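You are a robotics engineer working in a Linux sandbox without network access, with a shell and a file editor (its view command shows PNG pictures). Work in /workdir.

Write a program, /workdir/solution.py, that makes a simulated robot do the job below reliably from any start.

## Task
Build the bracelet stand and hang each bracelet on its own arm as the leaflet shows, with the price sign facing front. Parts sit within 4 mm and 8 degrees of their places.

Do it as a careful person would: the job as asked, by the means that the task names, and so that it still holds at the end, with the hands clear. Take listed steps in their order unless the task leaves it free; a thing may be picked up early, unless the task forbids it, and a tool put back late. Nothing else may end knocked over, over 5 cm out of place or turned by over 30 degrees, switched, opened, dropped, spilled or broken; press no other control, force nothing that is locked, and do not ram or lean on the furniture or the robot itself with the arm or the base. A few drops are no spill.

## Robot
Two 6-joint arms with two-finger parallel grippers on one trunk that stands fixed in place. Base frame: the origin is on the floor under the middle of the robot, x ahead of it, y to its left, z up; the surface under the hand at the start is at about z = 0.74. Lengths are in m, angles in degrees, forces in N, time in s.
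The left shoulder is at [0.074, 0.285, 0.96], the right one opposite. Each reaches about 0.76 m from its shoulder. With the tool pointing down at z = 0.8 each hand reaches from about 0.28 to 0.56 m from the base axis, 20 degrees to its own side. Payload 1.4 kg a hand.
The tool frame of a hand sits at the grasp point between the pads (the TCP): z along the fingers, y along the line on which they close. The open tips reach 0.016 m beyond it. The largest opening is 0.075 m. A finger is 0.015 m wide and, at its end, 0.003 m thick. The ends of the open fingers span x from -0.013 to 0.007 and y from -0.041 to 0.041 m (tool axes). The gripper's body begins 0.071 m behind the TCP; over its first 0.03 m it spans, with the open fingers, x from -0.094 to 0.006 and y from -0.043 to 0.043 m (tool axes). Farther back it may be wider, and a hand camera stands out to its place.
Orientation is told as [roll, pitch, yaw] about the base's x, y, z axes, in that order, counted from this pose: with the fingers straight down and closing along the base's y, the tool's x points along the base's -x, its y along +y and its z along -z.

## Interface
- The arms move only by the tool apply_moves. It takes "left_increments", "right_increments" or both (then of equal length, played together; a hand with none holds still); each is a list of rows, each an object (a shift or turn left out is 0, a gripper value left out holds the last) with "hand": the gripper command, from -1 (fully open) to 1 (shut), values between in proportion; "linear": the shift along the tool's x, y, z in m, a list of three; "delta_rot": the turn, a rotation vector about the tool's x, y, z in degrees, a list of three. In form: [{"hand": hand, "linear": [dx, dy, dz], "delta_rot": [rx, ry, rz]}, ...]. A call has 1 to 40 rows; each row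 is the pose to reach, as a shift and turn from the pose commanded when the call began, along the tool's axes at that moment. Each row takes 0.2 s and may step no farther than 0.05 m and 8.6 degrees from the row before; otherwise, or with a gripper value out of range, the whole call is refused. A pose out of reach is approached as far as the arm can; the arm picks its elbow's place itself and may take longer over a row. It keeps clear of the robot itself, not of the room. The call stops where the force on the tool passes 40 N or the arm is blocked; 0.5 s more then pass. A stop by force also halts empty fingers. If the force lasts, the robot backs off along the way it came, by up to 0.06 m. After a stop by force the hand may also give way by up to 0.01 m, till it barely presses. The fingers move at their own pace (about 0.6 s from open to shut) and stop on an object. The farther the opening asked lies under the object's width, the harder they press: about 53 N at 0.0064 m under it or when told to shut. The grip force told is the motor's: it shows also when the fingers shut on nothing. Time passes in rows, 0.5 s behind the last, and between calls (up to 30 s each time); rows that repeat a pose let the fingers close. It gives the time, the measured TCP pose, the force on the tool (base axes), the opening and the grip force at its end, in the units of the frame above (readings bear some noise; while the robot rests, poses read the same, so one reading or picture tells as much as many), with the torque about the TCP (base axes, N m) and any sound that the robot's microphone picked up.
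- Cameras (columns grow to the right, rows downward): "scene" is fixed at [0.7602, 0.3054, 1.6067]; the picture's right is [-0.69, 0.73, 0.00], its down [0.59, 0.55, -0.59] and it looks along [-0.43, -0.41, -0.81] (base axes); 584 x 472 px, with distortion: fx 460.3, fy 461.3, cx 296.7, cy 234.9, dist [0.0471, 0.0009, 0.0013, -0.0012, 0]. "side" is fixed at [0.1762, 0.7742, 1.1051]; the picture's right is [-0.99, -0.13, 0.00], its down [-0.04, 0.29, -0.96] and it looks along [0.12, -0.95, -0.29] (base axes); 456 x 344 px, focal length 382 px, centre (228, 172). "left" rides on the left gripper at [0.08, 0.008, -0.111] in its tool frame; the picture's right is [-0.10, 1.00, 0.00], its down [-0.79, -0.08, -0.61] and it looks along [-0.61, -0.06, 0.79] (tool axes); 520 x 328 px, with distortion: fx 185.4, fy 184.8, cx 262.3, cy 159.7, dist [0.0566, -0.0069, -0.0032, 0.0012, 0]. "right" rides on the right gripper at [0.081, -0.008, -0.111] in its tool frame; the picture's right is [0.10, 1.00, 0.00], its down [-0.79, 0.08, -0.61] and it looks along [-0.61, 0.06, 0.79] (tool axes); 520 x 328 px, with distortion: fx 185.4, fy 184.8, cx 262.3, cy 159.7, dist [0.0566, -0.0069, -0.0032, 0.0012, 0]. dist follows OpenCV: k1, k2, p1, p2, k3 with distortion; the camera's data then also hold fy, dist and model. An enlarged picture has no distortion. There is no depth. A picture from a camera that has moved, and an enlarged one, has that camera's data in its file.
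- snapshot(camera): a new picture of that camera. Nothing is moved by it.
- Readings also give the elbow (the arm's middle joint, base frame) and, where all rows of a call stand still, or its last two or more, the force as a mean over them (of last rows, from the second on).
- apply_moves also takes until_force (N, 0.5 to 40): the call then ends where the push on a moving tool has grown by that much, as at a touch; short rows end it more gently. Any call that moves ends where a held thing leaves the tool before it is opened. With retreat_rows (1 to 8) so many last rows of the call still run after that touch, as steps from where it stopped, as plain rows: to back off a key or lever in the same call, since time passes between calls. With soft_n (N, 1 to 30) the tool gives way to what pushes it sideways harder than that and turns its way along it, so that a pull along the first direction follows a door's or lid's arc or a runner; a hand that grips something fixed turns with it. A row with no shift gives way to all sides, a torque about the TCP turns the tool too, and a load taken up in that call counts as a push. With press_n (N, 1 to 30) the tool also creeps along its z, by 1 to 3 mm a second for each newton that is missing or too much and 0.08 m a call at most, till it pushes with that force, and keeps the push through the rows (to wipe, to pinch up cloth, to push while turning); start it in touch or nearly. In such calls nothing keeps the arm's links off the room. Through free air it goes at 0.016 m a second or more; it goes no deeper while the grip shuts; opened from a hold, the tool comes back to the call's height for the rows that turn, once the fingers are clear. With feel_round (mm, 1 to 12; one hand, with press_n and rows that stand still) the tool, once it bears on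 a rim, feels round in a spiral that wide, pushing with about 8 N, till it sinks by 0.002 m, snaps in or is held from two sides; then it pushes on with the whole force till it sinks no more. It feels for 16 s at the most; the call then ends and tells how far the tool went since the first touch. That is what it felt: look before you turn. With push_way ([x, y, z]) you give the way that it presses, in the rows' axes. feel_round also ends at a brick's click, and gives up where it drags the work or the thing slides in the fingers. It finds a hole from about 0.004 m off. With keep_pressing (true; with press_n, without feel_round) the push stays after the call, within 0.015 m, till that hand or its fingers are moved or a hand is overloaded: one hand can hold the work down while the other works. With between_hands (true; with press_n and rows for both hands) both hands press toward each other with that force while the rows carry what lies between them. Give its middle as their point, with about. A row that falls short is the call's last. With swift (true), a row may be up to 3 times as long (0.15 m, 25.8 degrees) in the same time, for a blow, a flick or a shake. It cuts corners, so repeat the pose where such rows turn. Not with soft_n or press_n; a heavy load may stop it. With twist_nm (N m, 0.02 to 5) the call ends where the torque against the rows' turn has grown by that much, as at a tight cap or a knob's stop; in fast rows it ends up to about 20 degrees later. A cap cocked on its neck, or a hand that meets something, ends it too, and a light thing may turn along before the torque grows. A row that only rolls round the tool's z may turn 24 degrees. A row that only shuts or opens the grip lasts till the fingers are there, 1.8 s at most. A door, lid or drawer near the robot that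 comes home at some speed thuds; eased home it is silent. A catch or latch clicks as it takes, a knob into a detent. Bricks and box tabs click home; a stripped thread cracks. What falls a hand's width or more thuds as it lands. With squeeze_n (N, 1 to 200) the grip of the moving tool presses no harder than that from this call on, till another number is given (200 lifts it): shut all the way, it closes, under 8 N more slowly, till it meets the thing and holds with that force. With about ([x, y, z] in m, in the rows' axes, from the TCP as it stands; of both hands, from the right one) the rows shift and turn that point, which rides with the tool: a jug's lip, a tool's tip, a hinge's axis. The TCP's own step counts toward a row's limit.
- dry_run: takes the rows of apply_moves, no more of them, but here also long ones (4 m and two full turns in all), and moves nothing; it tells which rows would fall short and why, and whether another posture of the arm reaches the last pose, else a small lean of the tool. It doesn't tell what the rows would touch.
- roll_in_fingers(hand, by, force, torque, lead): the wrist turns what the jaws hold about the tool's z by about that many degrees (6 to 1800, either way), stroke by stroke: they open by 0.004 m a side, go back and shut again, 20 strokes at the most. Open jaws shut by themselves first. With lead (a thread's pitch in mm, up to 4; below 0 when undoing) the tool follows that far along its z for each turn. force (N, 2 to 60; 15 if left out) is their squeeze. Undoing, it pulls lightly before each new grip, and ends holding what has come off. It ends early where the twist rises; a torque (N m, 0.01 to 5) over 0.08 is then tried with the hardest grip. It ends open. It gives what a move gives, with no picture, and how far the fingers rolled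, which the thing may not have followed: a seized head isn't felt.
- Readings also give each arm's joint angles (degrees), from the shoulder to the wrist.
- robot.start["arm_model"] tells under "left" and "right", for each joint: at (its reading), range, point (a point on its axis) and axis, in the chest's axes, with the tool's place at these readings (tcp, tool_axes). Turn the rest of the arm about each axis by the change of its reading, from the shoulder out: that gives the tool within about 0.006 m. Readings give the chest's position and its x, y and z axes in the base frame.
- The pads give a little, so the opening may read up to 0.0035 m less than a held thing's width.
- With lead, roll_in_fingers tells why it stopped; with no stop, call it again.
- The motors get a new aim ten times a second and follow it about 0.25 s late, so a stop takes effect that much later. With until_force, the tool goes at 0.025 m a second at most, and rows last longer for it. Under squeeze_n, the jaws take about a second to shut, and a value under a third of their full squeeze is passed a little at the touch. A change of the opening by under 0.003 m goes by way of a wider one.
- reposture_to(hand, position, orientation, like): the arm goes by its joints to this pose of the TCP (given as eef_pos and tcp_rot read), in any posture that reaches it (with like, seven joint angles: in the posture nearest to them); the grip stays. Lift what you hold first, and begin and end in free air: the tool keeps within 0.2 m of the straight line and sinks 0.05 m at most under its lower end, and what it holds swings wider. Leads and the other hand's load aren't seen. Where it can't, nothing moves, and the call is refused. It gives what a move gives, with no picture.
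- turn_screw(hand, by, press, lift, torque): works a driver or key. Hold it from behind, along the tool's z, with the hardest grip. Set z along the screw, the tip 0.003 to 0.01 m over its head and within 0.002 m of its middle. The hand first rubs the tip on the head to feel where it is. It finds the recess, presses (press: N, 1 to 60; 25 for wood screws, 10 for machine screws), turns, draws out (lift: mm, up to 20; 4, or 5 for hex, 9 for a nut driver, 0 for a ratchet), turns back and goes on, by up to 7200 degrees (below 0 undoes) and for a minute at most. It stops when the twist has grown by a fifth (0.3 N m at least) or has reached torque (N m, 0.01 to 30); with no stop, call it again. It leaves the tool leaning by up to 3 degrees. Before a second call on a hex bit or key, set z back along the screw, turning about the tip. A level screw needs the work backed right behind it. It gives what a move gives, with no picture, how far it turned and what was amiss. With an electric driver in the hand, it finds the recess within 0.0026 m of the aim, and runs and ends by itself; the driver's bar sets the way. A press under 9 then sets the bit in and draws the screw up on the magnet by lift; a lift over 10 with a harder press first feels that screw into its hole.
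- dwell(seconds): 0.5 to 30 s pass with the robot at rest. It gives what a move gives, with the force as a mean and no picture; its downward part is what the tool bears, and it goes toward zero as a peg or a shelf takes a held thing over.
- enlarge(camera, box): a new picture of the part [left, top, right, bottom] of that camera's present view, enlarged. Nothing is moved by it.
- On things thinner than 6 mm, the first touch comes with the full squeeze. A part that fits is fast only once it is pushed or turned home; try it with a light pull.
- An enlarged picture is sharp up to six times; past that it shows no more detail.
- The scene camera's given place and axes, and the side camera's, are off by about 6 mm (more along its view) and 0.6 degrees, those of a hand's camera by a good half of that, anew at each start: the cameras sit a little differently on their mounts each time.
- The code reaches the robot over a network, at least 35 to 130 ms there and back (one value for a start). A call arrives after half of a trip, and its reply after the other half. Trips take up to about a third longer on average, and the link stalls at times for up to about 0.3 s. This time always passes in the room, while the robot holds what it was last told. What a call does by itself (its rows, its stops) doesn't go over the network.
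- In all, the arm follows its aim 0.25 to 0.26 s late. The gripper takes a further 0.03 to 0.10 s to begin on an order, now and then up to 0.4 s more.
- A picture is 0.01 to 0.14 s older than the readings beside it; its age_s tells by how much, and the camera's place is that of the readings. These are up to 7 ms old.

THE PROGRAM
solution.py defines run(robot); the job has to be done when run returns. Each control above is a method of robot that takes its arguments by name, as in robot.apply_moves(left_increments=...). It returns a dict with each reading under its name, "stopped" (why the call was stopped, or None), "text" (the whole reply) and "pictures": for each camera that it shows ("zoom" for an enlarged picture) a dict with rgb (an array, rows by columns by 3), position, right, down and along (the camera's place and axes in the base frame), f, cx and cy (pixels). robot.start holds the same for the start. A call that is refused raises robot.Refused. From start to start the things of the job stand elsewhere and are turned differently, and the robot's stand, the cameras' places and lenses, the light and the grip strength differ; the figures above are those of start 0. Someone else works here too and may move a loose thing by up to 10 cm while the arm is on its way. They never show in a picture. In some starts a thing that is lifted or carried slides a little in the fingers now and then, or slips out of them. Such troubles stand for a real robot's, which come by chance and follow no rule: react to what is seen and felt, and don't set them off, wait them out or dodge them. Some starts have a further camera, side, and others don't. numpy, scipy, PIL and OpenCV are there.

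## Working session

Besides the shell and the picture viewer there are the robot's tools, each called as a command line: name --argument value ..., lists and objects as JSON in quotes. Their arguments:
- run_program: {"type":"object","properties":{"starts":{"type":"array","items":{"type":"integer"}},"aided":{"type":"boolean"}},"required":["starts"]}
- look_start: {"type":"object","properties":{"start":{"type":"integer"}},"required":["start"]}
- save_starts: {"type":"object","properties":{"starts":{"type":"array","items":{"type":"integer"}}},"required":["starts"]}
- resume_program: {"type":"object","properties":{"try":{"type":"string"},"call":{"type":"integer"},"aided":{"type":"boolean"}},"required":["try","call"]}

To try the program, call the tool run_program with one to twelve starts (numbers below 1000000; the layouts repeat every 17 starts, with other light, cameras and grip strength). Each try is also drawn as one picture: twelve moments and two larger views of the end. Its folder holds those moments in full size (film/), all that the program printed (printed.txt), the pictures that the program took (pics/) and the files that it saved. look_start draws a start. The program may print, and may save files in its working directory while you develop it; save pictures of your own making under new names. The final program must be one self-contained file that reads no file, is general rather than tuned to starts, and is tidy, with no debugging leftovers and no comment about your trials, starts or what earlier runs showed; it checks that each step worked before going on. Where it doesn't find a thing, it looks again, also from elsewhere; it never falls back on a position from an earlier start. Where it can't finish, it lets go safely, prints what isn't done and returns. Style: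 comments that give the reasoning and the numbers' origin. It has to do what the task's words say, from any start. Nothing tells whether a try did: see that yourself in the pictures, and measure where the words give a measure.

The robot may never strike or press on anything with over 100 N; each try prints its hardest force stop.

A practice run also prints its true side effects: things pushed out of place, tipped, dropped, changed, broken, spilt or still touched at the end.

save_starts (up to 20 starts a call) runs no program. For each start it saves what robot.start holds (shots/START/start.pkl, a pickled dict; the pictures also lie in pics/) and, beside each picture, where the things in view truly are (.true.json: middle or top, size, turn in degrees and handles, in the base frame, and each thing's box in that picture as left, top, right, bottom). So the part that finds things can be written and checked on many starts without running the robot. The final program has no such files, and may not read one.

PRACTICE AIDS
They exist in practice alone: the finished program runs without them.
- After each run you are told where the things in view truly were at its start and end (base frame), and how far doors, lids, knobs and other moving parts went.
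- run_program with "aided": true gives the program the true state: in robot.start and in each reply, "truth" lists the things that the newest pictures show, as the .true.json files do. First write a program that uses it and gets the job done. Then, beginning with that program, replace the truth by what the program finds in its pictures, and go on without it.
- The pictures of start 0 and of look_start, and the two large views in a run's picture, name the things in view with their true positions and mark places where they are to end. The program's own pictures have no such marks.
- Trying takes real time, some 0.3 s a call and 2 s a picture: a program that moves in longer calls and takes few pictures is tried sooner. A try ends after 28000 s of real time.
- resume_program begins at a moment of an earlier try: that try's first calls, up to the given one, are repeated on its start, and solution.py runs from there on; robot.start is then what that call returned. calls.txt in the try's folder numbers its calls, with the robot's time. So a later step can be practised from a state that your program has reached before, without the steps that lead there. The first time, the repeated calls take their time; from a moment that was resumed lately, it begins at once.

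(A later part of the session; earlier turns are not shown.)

```bash
cd /workdir; cat src/f_looking.py src/g_planning.py
```

```text
# -------------------------------------------------------------------------------------------- looking

def raw_pixels(lens, camera, points):
    """Where points fall in a camera's plain picture, and whether they are within it."""
    c = apply(inv(camera), points)
    flat = c[:, :2] / np.maximum(c[:, 2:], 1e-3)
    k1, k2 = lens.get("dist", (0, 0))[:2]
    r2 = np.minimum((flat ** 2).sum(1, keepdims=True), 3)
    u = flat * (1 + k1 * r2 + k2 * r2 ** 2) * lens["f"] + [lens["cx"], lens["cy"]]
    return u, ((u > 4) & (u < np.array(lens["rgb"].shape[1::-1]) - 5)).all(1)


def unhidden(eye, points, things):
    free = np.ones(len(points), bool)
    for shape, T in things:
        back = inv(T)
        free &= ~shape.hides(apply(back, points), apply(back, [eye])[0], -0.001)
    return free


def share_seen(world, name, points, *without):
    """The share of some points that a camera sees, were it not for the bodies named."""
    camera = world.cameras[name].pose
    things = [(b.shape, b.pose) for b in world.bodies if b not in without]
    things += [(Balls(arm.balls(), RADII), EYE) for arm in world.arms]
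    return np.mean(raw_pixels(world.lenses[name], camera, points)[1] & unhidden(camera[:3, 3], points, things))


def picture(world, name, points=None):
    """A new view of all that a camera sees, or an enlarged one of some points."""
    lens = world.lenses[name]
    size = np.array(lens["rgb"].shape[1::-1])
    low, high = 0 * size, size
    if points is not None:
        u = np.clip(raw_pixels(lens, world.cameras[name].pose, points)[0], 0, size)
        # Enlarging gains detail up to six times.
        span = size * np.clip(((np.ptp(u, axis=0) + 8) / size).max(), 1 / 6, 1)
        low = np.clip((u.max(0) + u.min(0) - span) / 2, 0, size - span)
        high = low + span
    reply = world.call("enlarge", camera=name, box=[int(round(x)) for x in (*low, *high)])
    return View(world, name, reply["pictures"]["zoom"])


def cube(pose, half):
    return apply(pose, np.array(rectangle(2, 2, -1) + rectangle(2, 2, 1)) * half)


def hull_of(body, margin=0.012):
    return cube(body.pose @ at(*body.shape.middle), np.ptp(body.shape.corners, axis=0) / 2 + margin)


def in_hand(local, shift, degrees):
    """Covariance of a held part, in its own axes, from standard deviations in the tool's."""
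    A = adjoint(inv(local))
    return A @ spread(shift, degrees) @ A.T


def second_fit(view, body):
    """Matches a body that fits poorly, also as if it, what bears it or the looking arm had shifted."""
    world, best = view.world, Match(view, [body], 4)
    for size in (0.3, 1):
        if best.quality[0] < 0.8:
            before, node = world.snapshot(), body
            while isinstance(node, Body):
                node.loosen(node.give * size ** 2)
                node = node.parent
            for arm in {node, view.parent.parent} - {None}:
                arm.loosen(4 * size ** 2)
            match = Match(view, [body], int(20 * size))
            if match.quality[0] > max(best.quality[0] + 0.1, 0.72) and match.length[0] > 0.6 * best.length[0]:
                best = match
            else:
                world.restore(before)
    good = best.support[0] > 0.58 and best.weakest[0] > 0.25
    if good:
        best.commit()
    return bool(good)


def fit(view, bodies, extras=()):
    """Matches bodies, and extras where they fit. Tells for each body: True, False, or None if it is unseen."""
    verdict, together = dict.fromkeys(bodies), [*bodies, *extras]
    while together:
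        match = Match(view, together, 4)
        good = [b for b, quality in zip(together, match.quality) if quality > (0.8 if b in bodies else 0.7)]
        verdict.update({b: b in good for b, n in zip(together, match.length) if n >= 16 and b in bodies})
        if good == together:
            match.commit()
            break
        together = good
    return {b: second_fit(view, b) if seen is False else seen for b, seen in verdict.items()}


def look(world, name, bodies, points=None, extras=()):
    view = picture(world, name, points)
    verdict = fit(view, bodies, extras)
    world.remove(view)
    return verdict


def go_and_see(hand, points, *without, across=None, near=0.17):
    """Brings the hand's camera to where it sees the points; if across is given, at right angles to that."""
    world, n, centre = hand.world, 1500, points.mean(0)
    mount = world.cameras[hand.name].local
    # The upper third of the picture is free of the fingers.
    rays = np.c_[uniform(-0.6, 0.6, n), uniform(-0.6, -0.25, n), np.ones(n)]
    ranges = near + uniform(0, 0.25, n)
    spots = apply(mount, rays / norm(rays, axis=1)[:, None] * ranges[:, None])
    poses = tool(*centre, uniform(-180, 180, n), uniform(0, 80, n)) @ rz(uniform(-100, 100, n)) @ at(*-spots.T)
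    q, eyes = inverse(hand.side, poses), (poses @ mount)[:, :3, 3]
    costs = 8 * ranges + norm((q - hand.angles) * hand.LEVER, axis=1) + uniform(0, 0.3, n)
    if across is not None:
        costs += 3 * abs((eyes - centre) / ranges[:, None] @ across)
    order = np.flatnonzero(headroom(q) > 4)
    order = order[np.argsort(costs[order])][:300]
    obstacles = hand.obstacles()
    things = hand.obstacles(*without)
    order = order[hand.room(q[order], obstacles) > 0.025] if len(order) else order
    for i in sorted(order[:80], key=lambda i: costs[i] - 4 * unhidden(eyes[i], points, things).mean())[:3]:
        try:
            hand.travel(poses[i])
            return True
        except Trouble:
            pass
    return False


# ------------------------------------------------------------------------------------ choosing grasps

# The open fingers keep this far from a part, and come and go along this much of the tool's axis.
PLAY, BACK = 0.007, 0.036
# A part waits this far over its joint; a shorter move would be spoilt by the joints' sticking.
HOVER = 0.012
# The costs below are rough risks on one scale, on which passing a part to the other hand counts this much.
PASSING = 2.5

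Hold = namedtuple("Hold", "cost hand grasp width poses")


class Site:
    """Where a part is taken or left: the poses that it may have, and the shifts that lead it away."""

    def __init__(self, poses, way, costs=0.0):
        self.poses, self.way = np.reshape(poses, (-1, 4, 4)), np.array(way, float)
        self.costs = costs * np.ones(len(self.poses))

    def stops(self, H):
        """Hand poses that the site calls for, each with the gap between the pads and the part."""
        return ([(H @ at(z=-back), PLAY) for back in (0, BACK / 2, BACK)]
                + [(at(*shift) @ H, 0) for shift in self.way])

    def postures(self, hand, grasps, slack):
        """Cost for each grasp and each of the poses, from the nearness of the joints' ends."""
        H = (self.poses[None] @ grasps[:, None]).reshape(-1, 4, 4)
        index = np.flatnonzero(headroom(inverse(hand.side, H)) > -slack)
        least = np.min([headroom(inverse(hand.side, T)) for T, _ in self.stops(H[index])], 0)
        costs = np.full(len(H), np.inf)
        costs[index] = np.where(least > -slack, 2.5 * np.exp(-least / 7), np.inf)
        return costs.reshape(len(grasps), -1) + self.costs

    def crowding(self, hand, grasps, widths, costs, obstacles, slack):
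        """Adds to such costs, for each grasp's best poses, what the nearness of obstacles is worth."""
        most = min(max(12, 1500 // len(costs)), costs.shape[1])
        costs = np.where(costs <= np.sort(costs, 1)[:, most - 1:most], costs, np.inf)
        g, p = np.nonzero(np.isfinite(costs))
        room = np.full(len(g), 0.03)
        for T, play in self.stops(self.poses[p] @ grasps[g]):
            i = np.flatnonzero(room > -0.001 * slack)
            if len(i):
                points = arm_balls(hand.side, inverse(hand.side, T[i]), widths[g[i]] + 2 * play)
                room[i] = np.minimum(room[i], clearance(points, RADII, obstacles))
        costs[g, p] += np.where(room > -0.001 * slack, 5 * np.exp(-np.maximum(room, -0.004) / 0.004), np.inf)
        return costs


class Joint:
    """A plug-in joint. The part sinks by depth to its seat on the parent; tip is its spot that enters first."""

    def __init__(self, parent, seat, depth, tip=EYE):
        self.parent, self.seat, self.depth, self.tip = parent, seat, depth, tip

    def pose(self, height=0.0):
        return self.parent.pose @ at(z=height) @ self.seat

    @property
    def mouth(self):
        return self.pose(self.depth) @ self.tip

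    def site(self, part):
        return Site(self.pose() @ part.shape.turns, [(0, 0, self.depth / 2), (0, 0, self.depth + HOVER)])


class Peg:
    """A bracelet's place on an arm of a bar."""
    # The ring's inside, and how far its middle hangs under the bar's axis.
    INSIDE = Beads.CIRCLE - Beads.BEAD
    DROOP = INSIDE - 0.0155

    def __init__(self, parent, x):
        self.parent, self.seat = parent, at(x, 0, -self.DROOP) @ rz(90)

    def site(self, part):
        """The ring is let go just over the bar and may lean for the hand's sake, as it swings straight by itself."""
        bar = self.parent.pose
        yaw, lean = (a.ravel() for a in np.meshgrid([-20, -10, 0, 10, 20], [-24, -12, 0, 12, 24]))
        poses = at(z=0.003) @ bar @ self.seat @ at(z=self.INSIDE) @ rz(yaw) @ rx(lean) @ at(z=-self.INSIDE)
        way = [np.sign(self.seat[0, 3]) * out * bar[:3, 0] + [0, 0, 0.005] for out in (0, 0.028, 0.056)]
        others = [(b.shape, b.pose) for b in part.world.bodies if b not in (part, self.parent)]
        balls = part.shape.balls
        room = np.min([clearance(apply(at(*s) @ poses, balls[:, :3]), balls[:, 3], others) for s in way], 0)
        costs = (yaw / 16) ** 2 + (lean / 20) ** 2 + 3 * np.exp(-room / 0.003)
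        keep = np.argsort(costs)[:13]
        return Site(chain(poses[keep], part.shape.turns), way, np.repeat(costs[keep], len(part.shape.turns)))


def best_holds(hand, sites, grasps, widths, costs, obstacles, slack=0.0):
    """Grasps that serve at all the sites, best first. slack (degrees and mm) is for a grasp already made."""
    tables = []
    for site in sites:
        tables.append(np.vstack([site.postures(hand, grasps[i:i + 100], slack) for i in range(0, len(grasps), 100)]))
        keep = np.isfinite(tables[-1]).any(1)
        grasps, widths, costs, tables = grasps[keep], widths[keep], costs[keep], [t[keep] for t in tables]
        if not keep.any():
            return []
    least = costs + sum(t.min(1) for t in tables)
    order, found = np.argsort(least), []
    for first in range(0, min(len(order), 1200), 100):
        i, rated = order[first:first + 100], []
        if len(found) > 30 and min(f.cost for f in found) < least[i[0]] + 0.3:
            break
        for site, table in zip(sites, tables):
            if len(i):
                rated.append(site.crowding(hand, grasps[i], widths[i], table[i], obstacles, slack))
                keep = np.isfinite(rated[-1]).any(1)
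                i, rated = i[keep], [r[keep] for r in rated]
        found += [Hold(costs[k] + sum(r[n].min() for r in rated), hand, grasps[k], widths[k],
                       [site.poses[r[n].argmin()] for site, r in zip(sites, rated)]) for n, k in enumerate(i)]
    return sorted(found, key=lambda f: f.cost)


def hand_balls(hold):
    """The balls of a hand that holds a part or backs away from it, in the part's frame."""
    fingers = [apply(at(y=s * (hold.width / 2 + play)), FINGER_BALLS[:, :3] * [1, s, 1])
               for play in (0, PLAY) for s in (1, -1)]
    return apply(hold.grasp, np.vstack([np.array(ARM_BALLS[6])[:, :3]] + fingers))


def sharing(first, second):
    """For each pair from two lists of holds, the cost of having both hands on the part."""
    radii = np.r_[RADII[HAND], RADII[FINGERS]]
    theirs = np.vstack([hand_balls(hold) for hold in second])
    gaps = np.array([((cdist(theirs, hand_balls(hold)) - radii).min(1).reshape(len(second), -1) - radii).min(1)
                     for hold in first])
    return np.where(gaps > 0.004, PASSING + 5 * np.exp(-abs(gaps) / 0.005), np.inf)


def meeting(giver, taker, part, obstacles):
    """A pose of the part in free air at which one hold can follow the other; None if there is none."""
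    one, two = giver.hand.side, taker.hand.side
    poses = forward(one, uniform(LOW + 8, HIGH - 8, (20000, 6))) @ inv(giver.grasp)
    poses = poses[(abs(poses[:, :3, 3] - [0.4, 0, 1.02]) < [0.2, 0.25, 0.16]).all(1)]
    poses = (at(*RANDOM.normal(0, 0.04, (3, 12, 1))) @ poses).reshape(-1, 4, 4)
    q = np.array([inverse(side, poses @ hold.grasp @ at(z=-back))
                  for back in (0, BACK + 0.02) for side, hold in ((one, giver), (two, taker))])
    spare = headroom(q).min(0)
    for i in np.argsort(-spare)[:40]:
        a, b = arm_balls(one, q[0, i], giver.width), arm_balls(two, q[1, i], taker.width)
        apart = cdist(a, b) - RADII - RADII[:, None]
        apart[HAND, HAND] = 1
        load = apply(poses[i], part.shape.balls[:, :3])
        if (spare[i] > 4 and apart.min() > 0.025 and clearance(np.array([a, b]), RADII, obstacles).min() > 0.028
                and clearance(load[None], part.shape.balls[:, 3], obstacles)[0] > 0.028):
            return poses[i]
    return None


def plan(part, goal):
    """The holds that bring a part to its goal, from the first (or present) one on.

    The last has the part's final pose; one that takes the part from the other hand has their meeting pose first.
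    """
    hands = part.world.arms
    obstacles = [(SHAPES["trunk"], EYE)] + [(b.shape, b.pose) for b in part.world.bodies if b is not part]
    there, (grasps, widths, costs) = goal.site(part), part.shape.grasps(4000)
    if part.kind in POSTS or part.kind in ("cone", "sign"):
        # The hand's own camera sees the joint only in this band before the fingers.
        costs = costs + 0.8 * (abs(inv(grasps)[:, 0, 3] - 0.042) > 0.033)

    def some(hand, site):
        """Holds of all sorts that serve at one site."""
        found = best_holds(hand, [site], grasps[::3], widths[::3], 0 * costs[::3], obstacles)[:60]
        own = {g.tobytes(): c for g, c in zip(grasps, costs)}
        found = [hold._replace(cost=hold.cost + own[hold.grasp.tobytes()]) for hold in found]
        return found + best_holds(hand, [site], grasps[1::3], widths[1::3], costs[1::3], obstacles)[:40]

    if part.parent in hands:
        here, now = None, Hold(0, part.parent, inv(part.local), part.parent.opening, [])
        direct = best_holds(now.hand, [there], now.grasp[None], np.array([now.width]), np.zeros(1), obstacles, 1.5)
    else:
        here = Site(part.pose, [(0, 0, 0.015), (0, 0, 0.032)])
        direct = sum((best_holds(hand, [here, there], grasps, widths, costs, obstacles)[:1] for hand in hands), [])
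    best = min(direct, key=lambda hold: hold.cost, default=None)
    bound = np.inf if best is None else best.cost - (0 if here else 3)
    if bound < PASSING + 1:
        return [best]
    firsts = {hand: some(hand, here) if here else [now] * (hand is now.hand) for hand in hands}
    lasts = {hand: some(hand, there) for hand in hands}
    chains = []
    for hand in (hand for hand in hands if firsts[hand]):
        start, direct_ends, own_ends = firsts[hand], lasts[hand.other], lasts[hand]
        before = np.array([hold.cost for hold in start])[:, None]
        if direct_ends:
            total = before + sharing(start, direct_ends) + [hold.cost for hold in direct_ends]
            chains += [(total[i, j], [start[i], direct_ends[j]]) for j, i in enumerate(total.argmin(0))]
        if own_ends:
            # The other hand holds the part for a moment, so that this one can take it anew.
            middles = [Hold(costs[k], hand.other, grasps[k], widths[k], []) for k in choice(len(grasps), 80)]
            into, onward = before + sharing(start, middles), sharing(middles, own_ends) + [h.cost for h in own_ends]
            chains += [(into[:, m].min() + hold.cost + onward[m].min(),
                        [start[into[:, m].argmin()], hold, own_ends[onward[m].argmin()]]) for m, hold in enumerate(middles)]
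    for cost, holds in sorted(chains, key=lambda c: c[0])[:25]:
        if cost < bound:
            poses = [meeting(a, b, part, obstacles) for a, b in zip(holds, holds[1:])]
            if all(pose is not None for pose in poses):
                return holds[:1] + [hold._replace(poses=[pose] + hold.poses) for hold, pose in zip(holds[1:], poses)]
    if best is None:
        raise Trouble(f"no grasp brings the {part.kind} to its place")
    return [best]
```

```bash
cd /workdir; cat src/h_skills.py src/i_job.py dev/harness.py dev/exp3.py dev/mk.sh dev/dm.py
```

```text
# ------------------------------------------------------------------------------------- handling a part

class Missing(Trouble):
    """A thing is not where it was thought to be."""

    def __init__(self, body, why="is not in its place"):
        super().__init__(f"the {body.kind} {why}")
        self.body = body


def look_round(hand, centre, *bodies):
    """Ties the hand to all that stands about a place, and makes sure of the bodies named."""
    world = hand.world
    near = [b for b in world.bodies if b.kind not in FIXTURES + ("slot",) and b not in bodies
            and b.shape.distance(apply(inv(b.pose), [centre]))[0] < 0.1]
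    for body, seen in look(world, hand.name, bodies, extras=near[:6]).items():
        if seen is False and look(world, hand.name, [body], hull_of(body, 0.03))[body] is False:
            raise Missing(body)


def check_hold(hand):
    """Finds out how the part sits in the fingers, where it may have slid or turned."""
    part = hand.held
    part.loosen(in_hand(part.local, [0.001, 0.0001, 0.001], [0.2, 1, 0.2]))
    if hand.opening < 0.0007 or look(hand.world, hand.name, [part], hull_of(part, 0.02))[part] is False:
        raise Missing(part, "has left the fingers")


def grasp(hold, part):
    """Closes a hand on a part that stands somewhere or is held by the other hand."""
    hand, world = hold.hand, part.world

    def aim(back):
        return part.pose @ hold.grasp @ at(z=-back)

    hand.travel(aim(BACK), hold.width + 2 * PLAY, short=0.06)
    look_round(hand, part.pose[:3, 3], part)
    hand.travel(aim(BACK))
    for back in (BACK / 2, 0):
        if look(world, hand.name, [part], hull_of(part))[part] is False:
            raise Missing(part)
        hand.slide(aim(back))
    # The pads set three of the six freedoms right as they shut.
    local = inv(hold.grasp @ from_twist(to_twist(inv(aim(0)) @ hand.pose) * [1, 0, 1, 0, 1, 0]))
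    hand.grip(0)
    if not max(hold.width - 0.005, 0.0007) < hand.opening < hold.width + 0.004:
        hand.grip(hold.width + 2 * PLAY)
        hand.slide(hand.pose @ at(z=-BACK))
        raise Missing(part, "is not between the fingers")
    part.put(local, in_hand(local, [0.001, 0.0004, 0.001], [1, 2, 1]), hand)
    part.give, hand.held = in_hand(local, [0.012, 0.001, 0.012], [1.5, 10, 1.5]), part
    hand.friction.load(part.shape.weight)


def let_go(hand):
    hand.grip(hand.opening + 2 * PLAY)
    hand.held = None
    hand.slide(hand.pose @ at(z=-BACK))


def pick(hold, part):
    hand = hold.hand
    hand.other.park()
    grasp(hold, part)
    hand.slide(at(z=0.032) @ hand.pose, step=0.003)
    check_hold(hand)


def take_over(hold, part):
    giver = hold.hand.other
    hold.hand.park()
    giver.travel(hold.poses[0] @ inv(part.local))
    check_hold(giver)
    grasp(hold, part)
    let_go(giver)
    check_hold(hold.hand)


def watch(hand, parent, spot, half, within):
    """Looks at the held part and its parent about a spot, till their gap there is known within so much."""
    world, part = hand.world, hand.held

    def look_with(name):
        if share_seen(world, name, cube(spot, half / 2), part, parent) > 0.3:
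            look(world, name, [part, parent], cube(spot, half))

    def doubt():
        A = adjoint(inv(at(*spot[:3, 3])) @ part.pose)[:3]
        values, vectors = np.linalg.eigh(A @ world.doubt(part, parent) @ A.T * np.outer([1, 1, 0.5], [1, 1, 0.5]))
        return np.sqrt(values[-1]), vectors[:, -1]

    for name in (hand.name, *(name for name in world.cameras if name not in SIDES), hand.other.name):
        if doubt()[0] > within / 2:
            look_with(name)
    if doubt()[0] > within and go_and_see(hand.other, cube(spot, half / 2), part, parent, across=doubt()[1]):
        look_round(hand.other, spot[:3, 3])
        look_with(hand.other.name)


def plug(hold, part, joint):
    """Sets the held part into its joint, pushes it home and lets go."""
    hand, world, parent, depth = hold.hand, part.world, joint.parent, joint.depth
    part.reframe(inv(hold.poses[-1]) @ joint.pose())

    def aim(height):
        return joint.pose(height) @ inv(part.local)

    def offset():
        return (inv(joint.pose() @ joint.tip) @ part.pose @ joint.tip)[:3, 3]

    hand.other.park()
    hand.travel(aim(depth + HOVER), short=0.05)
    check_hold(hand)
    look_round(hand, joint.mouth[:3, 3], parent, part)
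    hand.travel(aim(depth + HOVER))
    for attempt in range(10):
        watch(hand, parent, joint.mouth @ at(z=HOVER / 2), 0.04 if part.kind == "sign" else 0.02, 0.0004)
        hand.slide(aim(depth + 0.005), aim(depth - 0.006), step=0.002, force=0 * UP, point=UP)
        if offset()[2] < depth - 0.0035:
            break
        hand.slide(aim(depth + HOVER))
        look(world, hand.name, [part, parent], cube(joint.mouth @ at(z=HOVER / 2), 0.04))
    else:
        raise Trouble(f"the {part.kind} does not enter its joint")
    hand.slide(aim(0), step=0.002, force=-10 * UP, point=joint.mouth[:3, 3])
    part.put(joint.seat, spread([0.0003, 0.0003, 0.002], 0.7), parent)
    let_go(hand)
    look(world, hand.name, [part, parent])
    look(world, hand.name, [part, parent], cube(joint.mouth, 0.03))


def hang(hold, part, peg):
    """Threads the held bracelet onto its bar and lets go."""
    hand, world, bar = hold.hand, part.world, peg.parent
    local, way = inv(bar.pose) @ hold.poses[-1], peg.site(part).way

    def aim(shift):
        return at(*shift) @ bar.pose @ local @ inv(part.local)

    hand.other.park()
    hand.travel(aim(way[-1]), short=0.05)
    check_hold(hand)
    look_round(hand, peg.parent.pose[:3, 3], bar, part)
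    hand.travel(aim(way[-1]))
    look_round(hand, peg.parent.pose[:3, 3], bar, part)
    watch(hand, bar, bar.pose @ at(np.sign(local[0, 3]) * 0.09), 0.05, 0.0012)
    hand.slide(*[aim(shift) for shift in way[::-1]], aim([0, 0, 0]))
    turn = min(part.shape.turns, key=lambda T: gap(peg.seat @ T, local)[1])
    part.put(peg.seat, spread([0.002, 0.003, 0.001], [4, 0.1, 8]), bar)
    part.reframe(turn)
    part.loosen(spread(0, [0, 5, 0]))
    let_go(hand)
    look(world, hand.name, [part, bar], hull_of(part, 0.02))


# -------------------------------------------------------------------------------------------- the job

# Views that between them cover the table, for the left hand: x, y, z, yaw, tilt. They differ widely in
# posture, which lets the filter tell the joints' errors from the things' places.
SURVEY = [(0.30, 0.40, 1.02, 10, 8), (0.40, 0.30, 1.03, 0, 20), (0.30, 0.30, 1.01, -90, 0),
          (0.30, 0.08, 1.0, -90, 0), (0.30, 0.12, 1.02, -25, 8), (0.27, 0.25, 1.01, -40, -3)]


class Job:
    def __init__(self, robot):
        self.world = World(robot)
        self.hands = self.world.arms
        self.things = {}

    def prepare(self):
        """Ties each hand's camera to its fingers and clears the view."""
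        world = self.world
        for hand in self.hands:
            x, y, _ = hand.pose[:3, 3]
            hand.drive(hand.between(hand.angles, hand.reach(tool(x - 0.02, y, 1.02, 0, 6)), 0.02)[1:], grip=FULL_OPEN)
            view = picture(world, hand.name, cube(hand.pose, (0.01, 0.05, 0.018)))
            match = Match(view, [Fingertip(hand, 1), Fingertip(hand, -1)], 6, 0.8)
            if match.score > 0.55:
                match.commit()
            world.remove(view)
            hand.park()

    def survey(self):
        views = []
        for hand in self.hands:
            hand.grip(0.004)
            for x, y, z, yaw, tilt in SURVEY:
                hand.travel(tool(x, y * hand.side, z, yaw * hand.side, tilt))
                views.append(picture(self.world, hand.name))
                views[-1].attach(None)
            hand.park()
        return views

    def take_stock(self):
        world, views = self.world, self.survey()
        for name in ["base", "rack", "tall post", "medium post", *FIXTURES, "bar 1", "bar 2", "bar 3", *BRACELETS,
                     "sign", "short post", "cone"]:
            kind = name.rstrip(" 123")
            body = self.things[name] = Body(world, kind)
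            guesses = guesses_for(body, Evidence(views, WORK_AREA, body), [at(z=TABLE) @ body.shape.rests[0]],
                                  1 if kind == "base" else 3)
            body.support = best_guess(body, views, guesses, *((12, 10) if kind == "base" else (4, 3)))
            if kind in BRACELETS:
                T = body.pose
                Body(world, "slot", at(T[0, 3], T[1, 3], TABLE) @ rz(np.degrees(np.arctan2(-T[0, 1], T[1, 1]))))
            if kind == "medium post":
                for name in world.cameras:
                    if name not in SIDES:
                        views.append(picture(world, name))
                        match = Match(views[-1], list(world.bodies), 8)
                        if match.score > 0.6:
                            match.commit()
        for view in views:
            world.remove(view)

    def steps(self):
        """The leaflet's steps as (part, goal); within a step the place farthest from the robot comes first."""
        things, base = self.things, self.things["base"]
        posts = sorted(POSTS, key=lambda name: -(base.pose @ at(y=POSTS[name][1]))[0, 3])
        bars = dict(zip(posts, sorted((things[f"bar {k}"] for k in "123"), key=lambda bar: -bar.pose[0, 3])))
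        rings = sorted(BRACELETS, key=lambda c: (BRACELETS[c][0] != "tall post", posts.index(BRACELETS[c][0])))
        return ([(things[name], Joint(base, at(0, POSTS[name][1], BASE_TOP - TENON), TENON)) for name in posts]
                + [(bars[name], Joint(things[name], at(z=POSTS[name][0] - TENON + BAR_HALF), TENON, at(z=-BAR_HALF)))
                   for name in posts]
                + [(things["cone"], Joint(base, at(*CONE_HOLE, BASE_TOP - 0.012), 0.012)),
                   (things["sign"], Joint(base, at(*SIGN_SLOT, BASE_TOP - SIGN_DEPTH), SIGN_DEPTH))]
                + [(things[c], Peg(bars[BRACELETS[c][0]], BRACELETS[c][1])) for c in rings])

    def deliver(self, part, goal):
        for _ in range(6):
            holds = plan(part, goal)
            if part.parent not in self.hands:
                pick(holds[0], part)
            elif len(holds) > 1:
                take_over(holds[1], part)
            else:
                return (plug if isinstance(goal, Joint) else hang)(holds[0], part, goal)


# ======================================================================= development only
import os, pickle, time, json
np.set_printoptions(precision=1, suppress=True, linewidth=200)
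DEV = dict(calls=0, pics=0, log=[], t=0, draw=True)
MM = np.array([1e3] * 3 + [57.3] * 3)
def sig(world, a, b): return np.sqrt(abs(np.diag(world.doubt(a, b)))) * MM
def overlay(view, bodies, z=1):
    W = view.world; im = cv2.resize(view.rgb, None, fx=z, fy=z, interpolation=cv2.INTER_CUBIC); C = inv(view.pose)
    for b, col in zip(bodies, [(0, 255, 255), (255, 255, 0)] * 20):
        P, u, n = view.trace(b.shape, C @ b.pose, [(o.shape, C @ o.pose, -2e-4) for o in W.bodies if o is not b], b.kind != 'fingertip')
        for x, y in (u + .5) * z - .5: cv2.circle(im, (int(round(x * 16)), int(round(y * 16))), 10, col, -1, cv2.LINE_AA, 4)
    return im
_fit = fit
def fit(view, bodies, extras=()):
    before = [inv(view.pose) @ b.pose for b in bodies]
    v = _fit(view, bodies, extras); DEV['pics'] += 1
    print(f"  p{DEV['pics']} c{DEV['calls']} {view.name} f{view.f:.0f}", '; '.join(f"{b.kind} {v[b]} %.2f/%.2f/%d" % view.matched.get(b, (0, 0, 0)) + " moved %.1f/%.1f" % tuple(np.array(gap(T, inv(view.pose) @ b.pose)) * [1e3, 1]) for b, T in zip(bodies, before)), '+%d/%d' % (sum(b in view.matched for b in extras), len(extras)) if extras else '')
    os.makedirs('dbg', exist_ok=True); im = overlay(view, [*bodies, *extras]); cv2.putText(im, f"p{DEV['pics']} {view.name}", (4, 14), 0, .5, (255, 255, 255), 1)
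    cv2.imwrite(f"dbg/{DEV['pics']:03d}.jpg", im[..., ::-1], [1, 90])
    return v
_call = World.call
def call(self, control, **a):
    r = _call(self, control, **a); DEV['calls'] += 1; DEV['reply'] = r; DEV['t'] = r.get('t', DEV['t'])
    extra = [l for l in r['text'].split('\n') if not l.startswith(('t:', 'left_', 'right_', 'chest', 'left joints', 'right joints'))]
    if extra and control != 'enlarge': print('  >>', DEV['calls'], control, extra)
    return r
World.call = call
_play = Hand.play
def play(self, poses, grip=None, **o):
    q0 = self.q; _play(self, poses, grip, **o)
    if len(poses) > 4:
        Q = inverse(self.side, np.array(poses))
        DEV['log'].append(dict(side=self.side, aims=Q, q0=q0, q=self.q, wrench=self.wrench, call=DEV['calls'], held=self.held and (self.held.kind, self.held.local), raw={k[len(self.name)+1:]: v for k, v in DEV['reply'].items() if k.startswith(self.name)}))
        pickle.dump(DEV['log'], open('log.pkl', 'wb'))
Hand.play = play
def traced(name):
    f = globals()[name]
    def g(*a, **k):
        print(f"{name} c{DEV['calls']} t{DEV['t']:.0f} cpu{time.process_time():.0f}", *[x.kind if isinstance(x, Body) else x.name if isinstance(x, Hand) else '%s cost %.1f at %s' % (x.hand.name, x.cost, inv(x.grasp)[:3, 3] * 1e3) for x in a if isinstance(x, (Body, Hand, Hold))])
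        return f(*a, **k)
    globals()[name] = g
for n in 'pick take_over plug hang go_and_see'.split(): traced(n)
_slide = Hand.slide
def slide(self, *poses, **k):
    _slide(self, *poses, **k)
    P = self.held.local if self.held else EYE
    print(f"  slide c{DEV['calls']} miss", ((self.pose @ P)[:3, 3] - (poses[-1] @ P)[:3, 3]) * 1e3, '%.1f deg' % gap(self.pose, poses[-1])[1], 'Fz %.0f' % self.wrench[2], 'w %.1f' % (self.opening * 1e3), 'kg %.2f' % self.friction.trim[12] if self.held else '')
Hand.slide = slide
class Saver(pickle.Pickler):
    def persistent_id(self, o):
        if isinstance(o, Shape): return next(k for k, s in SHAPES.items() if s is o)
        if o is DEV.get('robot') and o is not None: return 'ROBOT'
        if isinstance(o, type) and o.__module__ == Hand.__module__: return 'class:' + o.__name__
class Loader(pickle.Unpickler):
    def persistent_load(self, k): return DEV['robot'] if k == 'ROBOT' else globals()[k[6:]] if k.startswith('class:') else SHAPES[k]
def checkpoint(job, *more):
    with open(f"ck{DEV['calls']}.pkl", 'wb') as f: Saver(f).dump((job, more, DEV['calls'], DEV['pics']))
    print('checkpoint', DEV['calls'], 't', DEV['t'])
def restore(path):
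    job, more, DEV['calls'], DEV['pics'] = Loader(open(path, 'rb')).load()
    return (job, *more)
import sys
class Tee:
    """keeps the long log in a file, so that the tool's reply stays short"""
    def __init__(self): self.f = open('log.txt', 'w', buffering=1)
    def write(self, s): self.f.write(s)
    def flush(self): pass
def say(*a): print(*a); print(*a, file=sys.__stdout__)
def run(robot):
    DEV['robot']=robot; sys.stdout=Tee()
    job=Job(robot); job.prepare(); job.take_stock(); steps=job.steps()
    say({n:round(float(b.support),2) for n,b in job.things.items() if b.support<.8})
    for k,(part,goal) in enumerate(steps):
        checkpoint(job,steps,k); c=DEV['calls']
        try: job.deliver(part,goal)
        except Trouble as e:
            say('TROUBLE',e); break
        say('DONE',part.kind,DEV['calls']-c,to_twist(inv(goal.seat)@part.local)*MM)
    for h in job.hands:
        if not h.held: h.park()
#!/bin/bash
# usage: mk.sh exp   -> solution.py = src + harness + exp
cd /workdir; python dev/build.py; cat dev/sol.py dev/harness.py dev/$1.py > solution.py; python -m py_compile solution.py
import sys,cv2,glob
from mont import mont,save
d=glob.glob(f'/workdir/runs/{sys.argv[1]}*')[0]; cols=int(sys.argv[2]); ims=[]
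for a in sys.argv[3:]:
    r=list(map(int,a.split('-')))
    for i in range(r[0],r[-1]+1):
        im=cv2.imread(f'{d}/dbg/{i:03d}.jpg')
        if im is not None:
            k=min(1560/cols/im.shape[1],1560/cols*.63/im.shape[0]); ims.append(cv2.resize(im[...,::-1],None,fx=k,fy=k,interpolation=cv2.INTER_AREA))
save('/workdir/v/a.png',mont(ims,cols))
```

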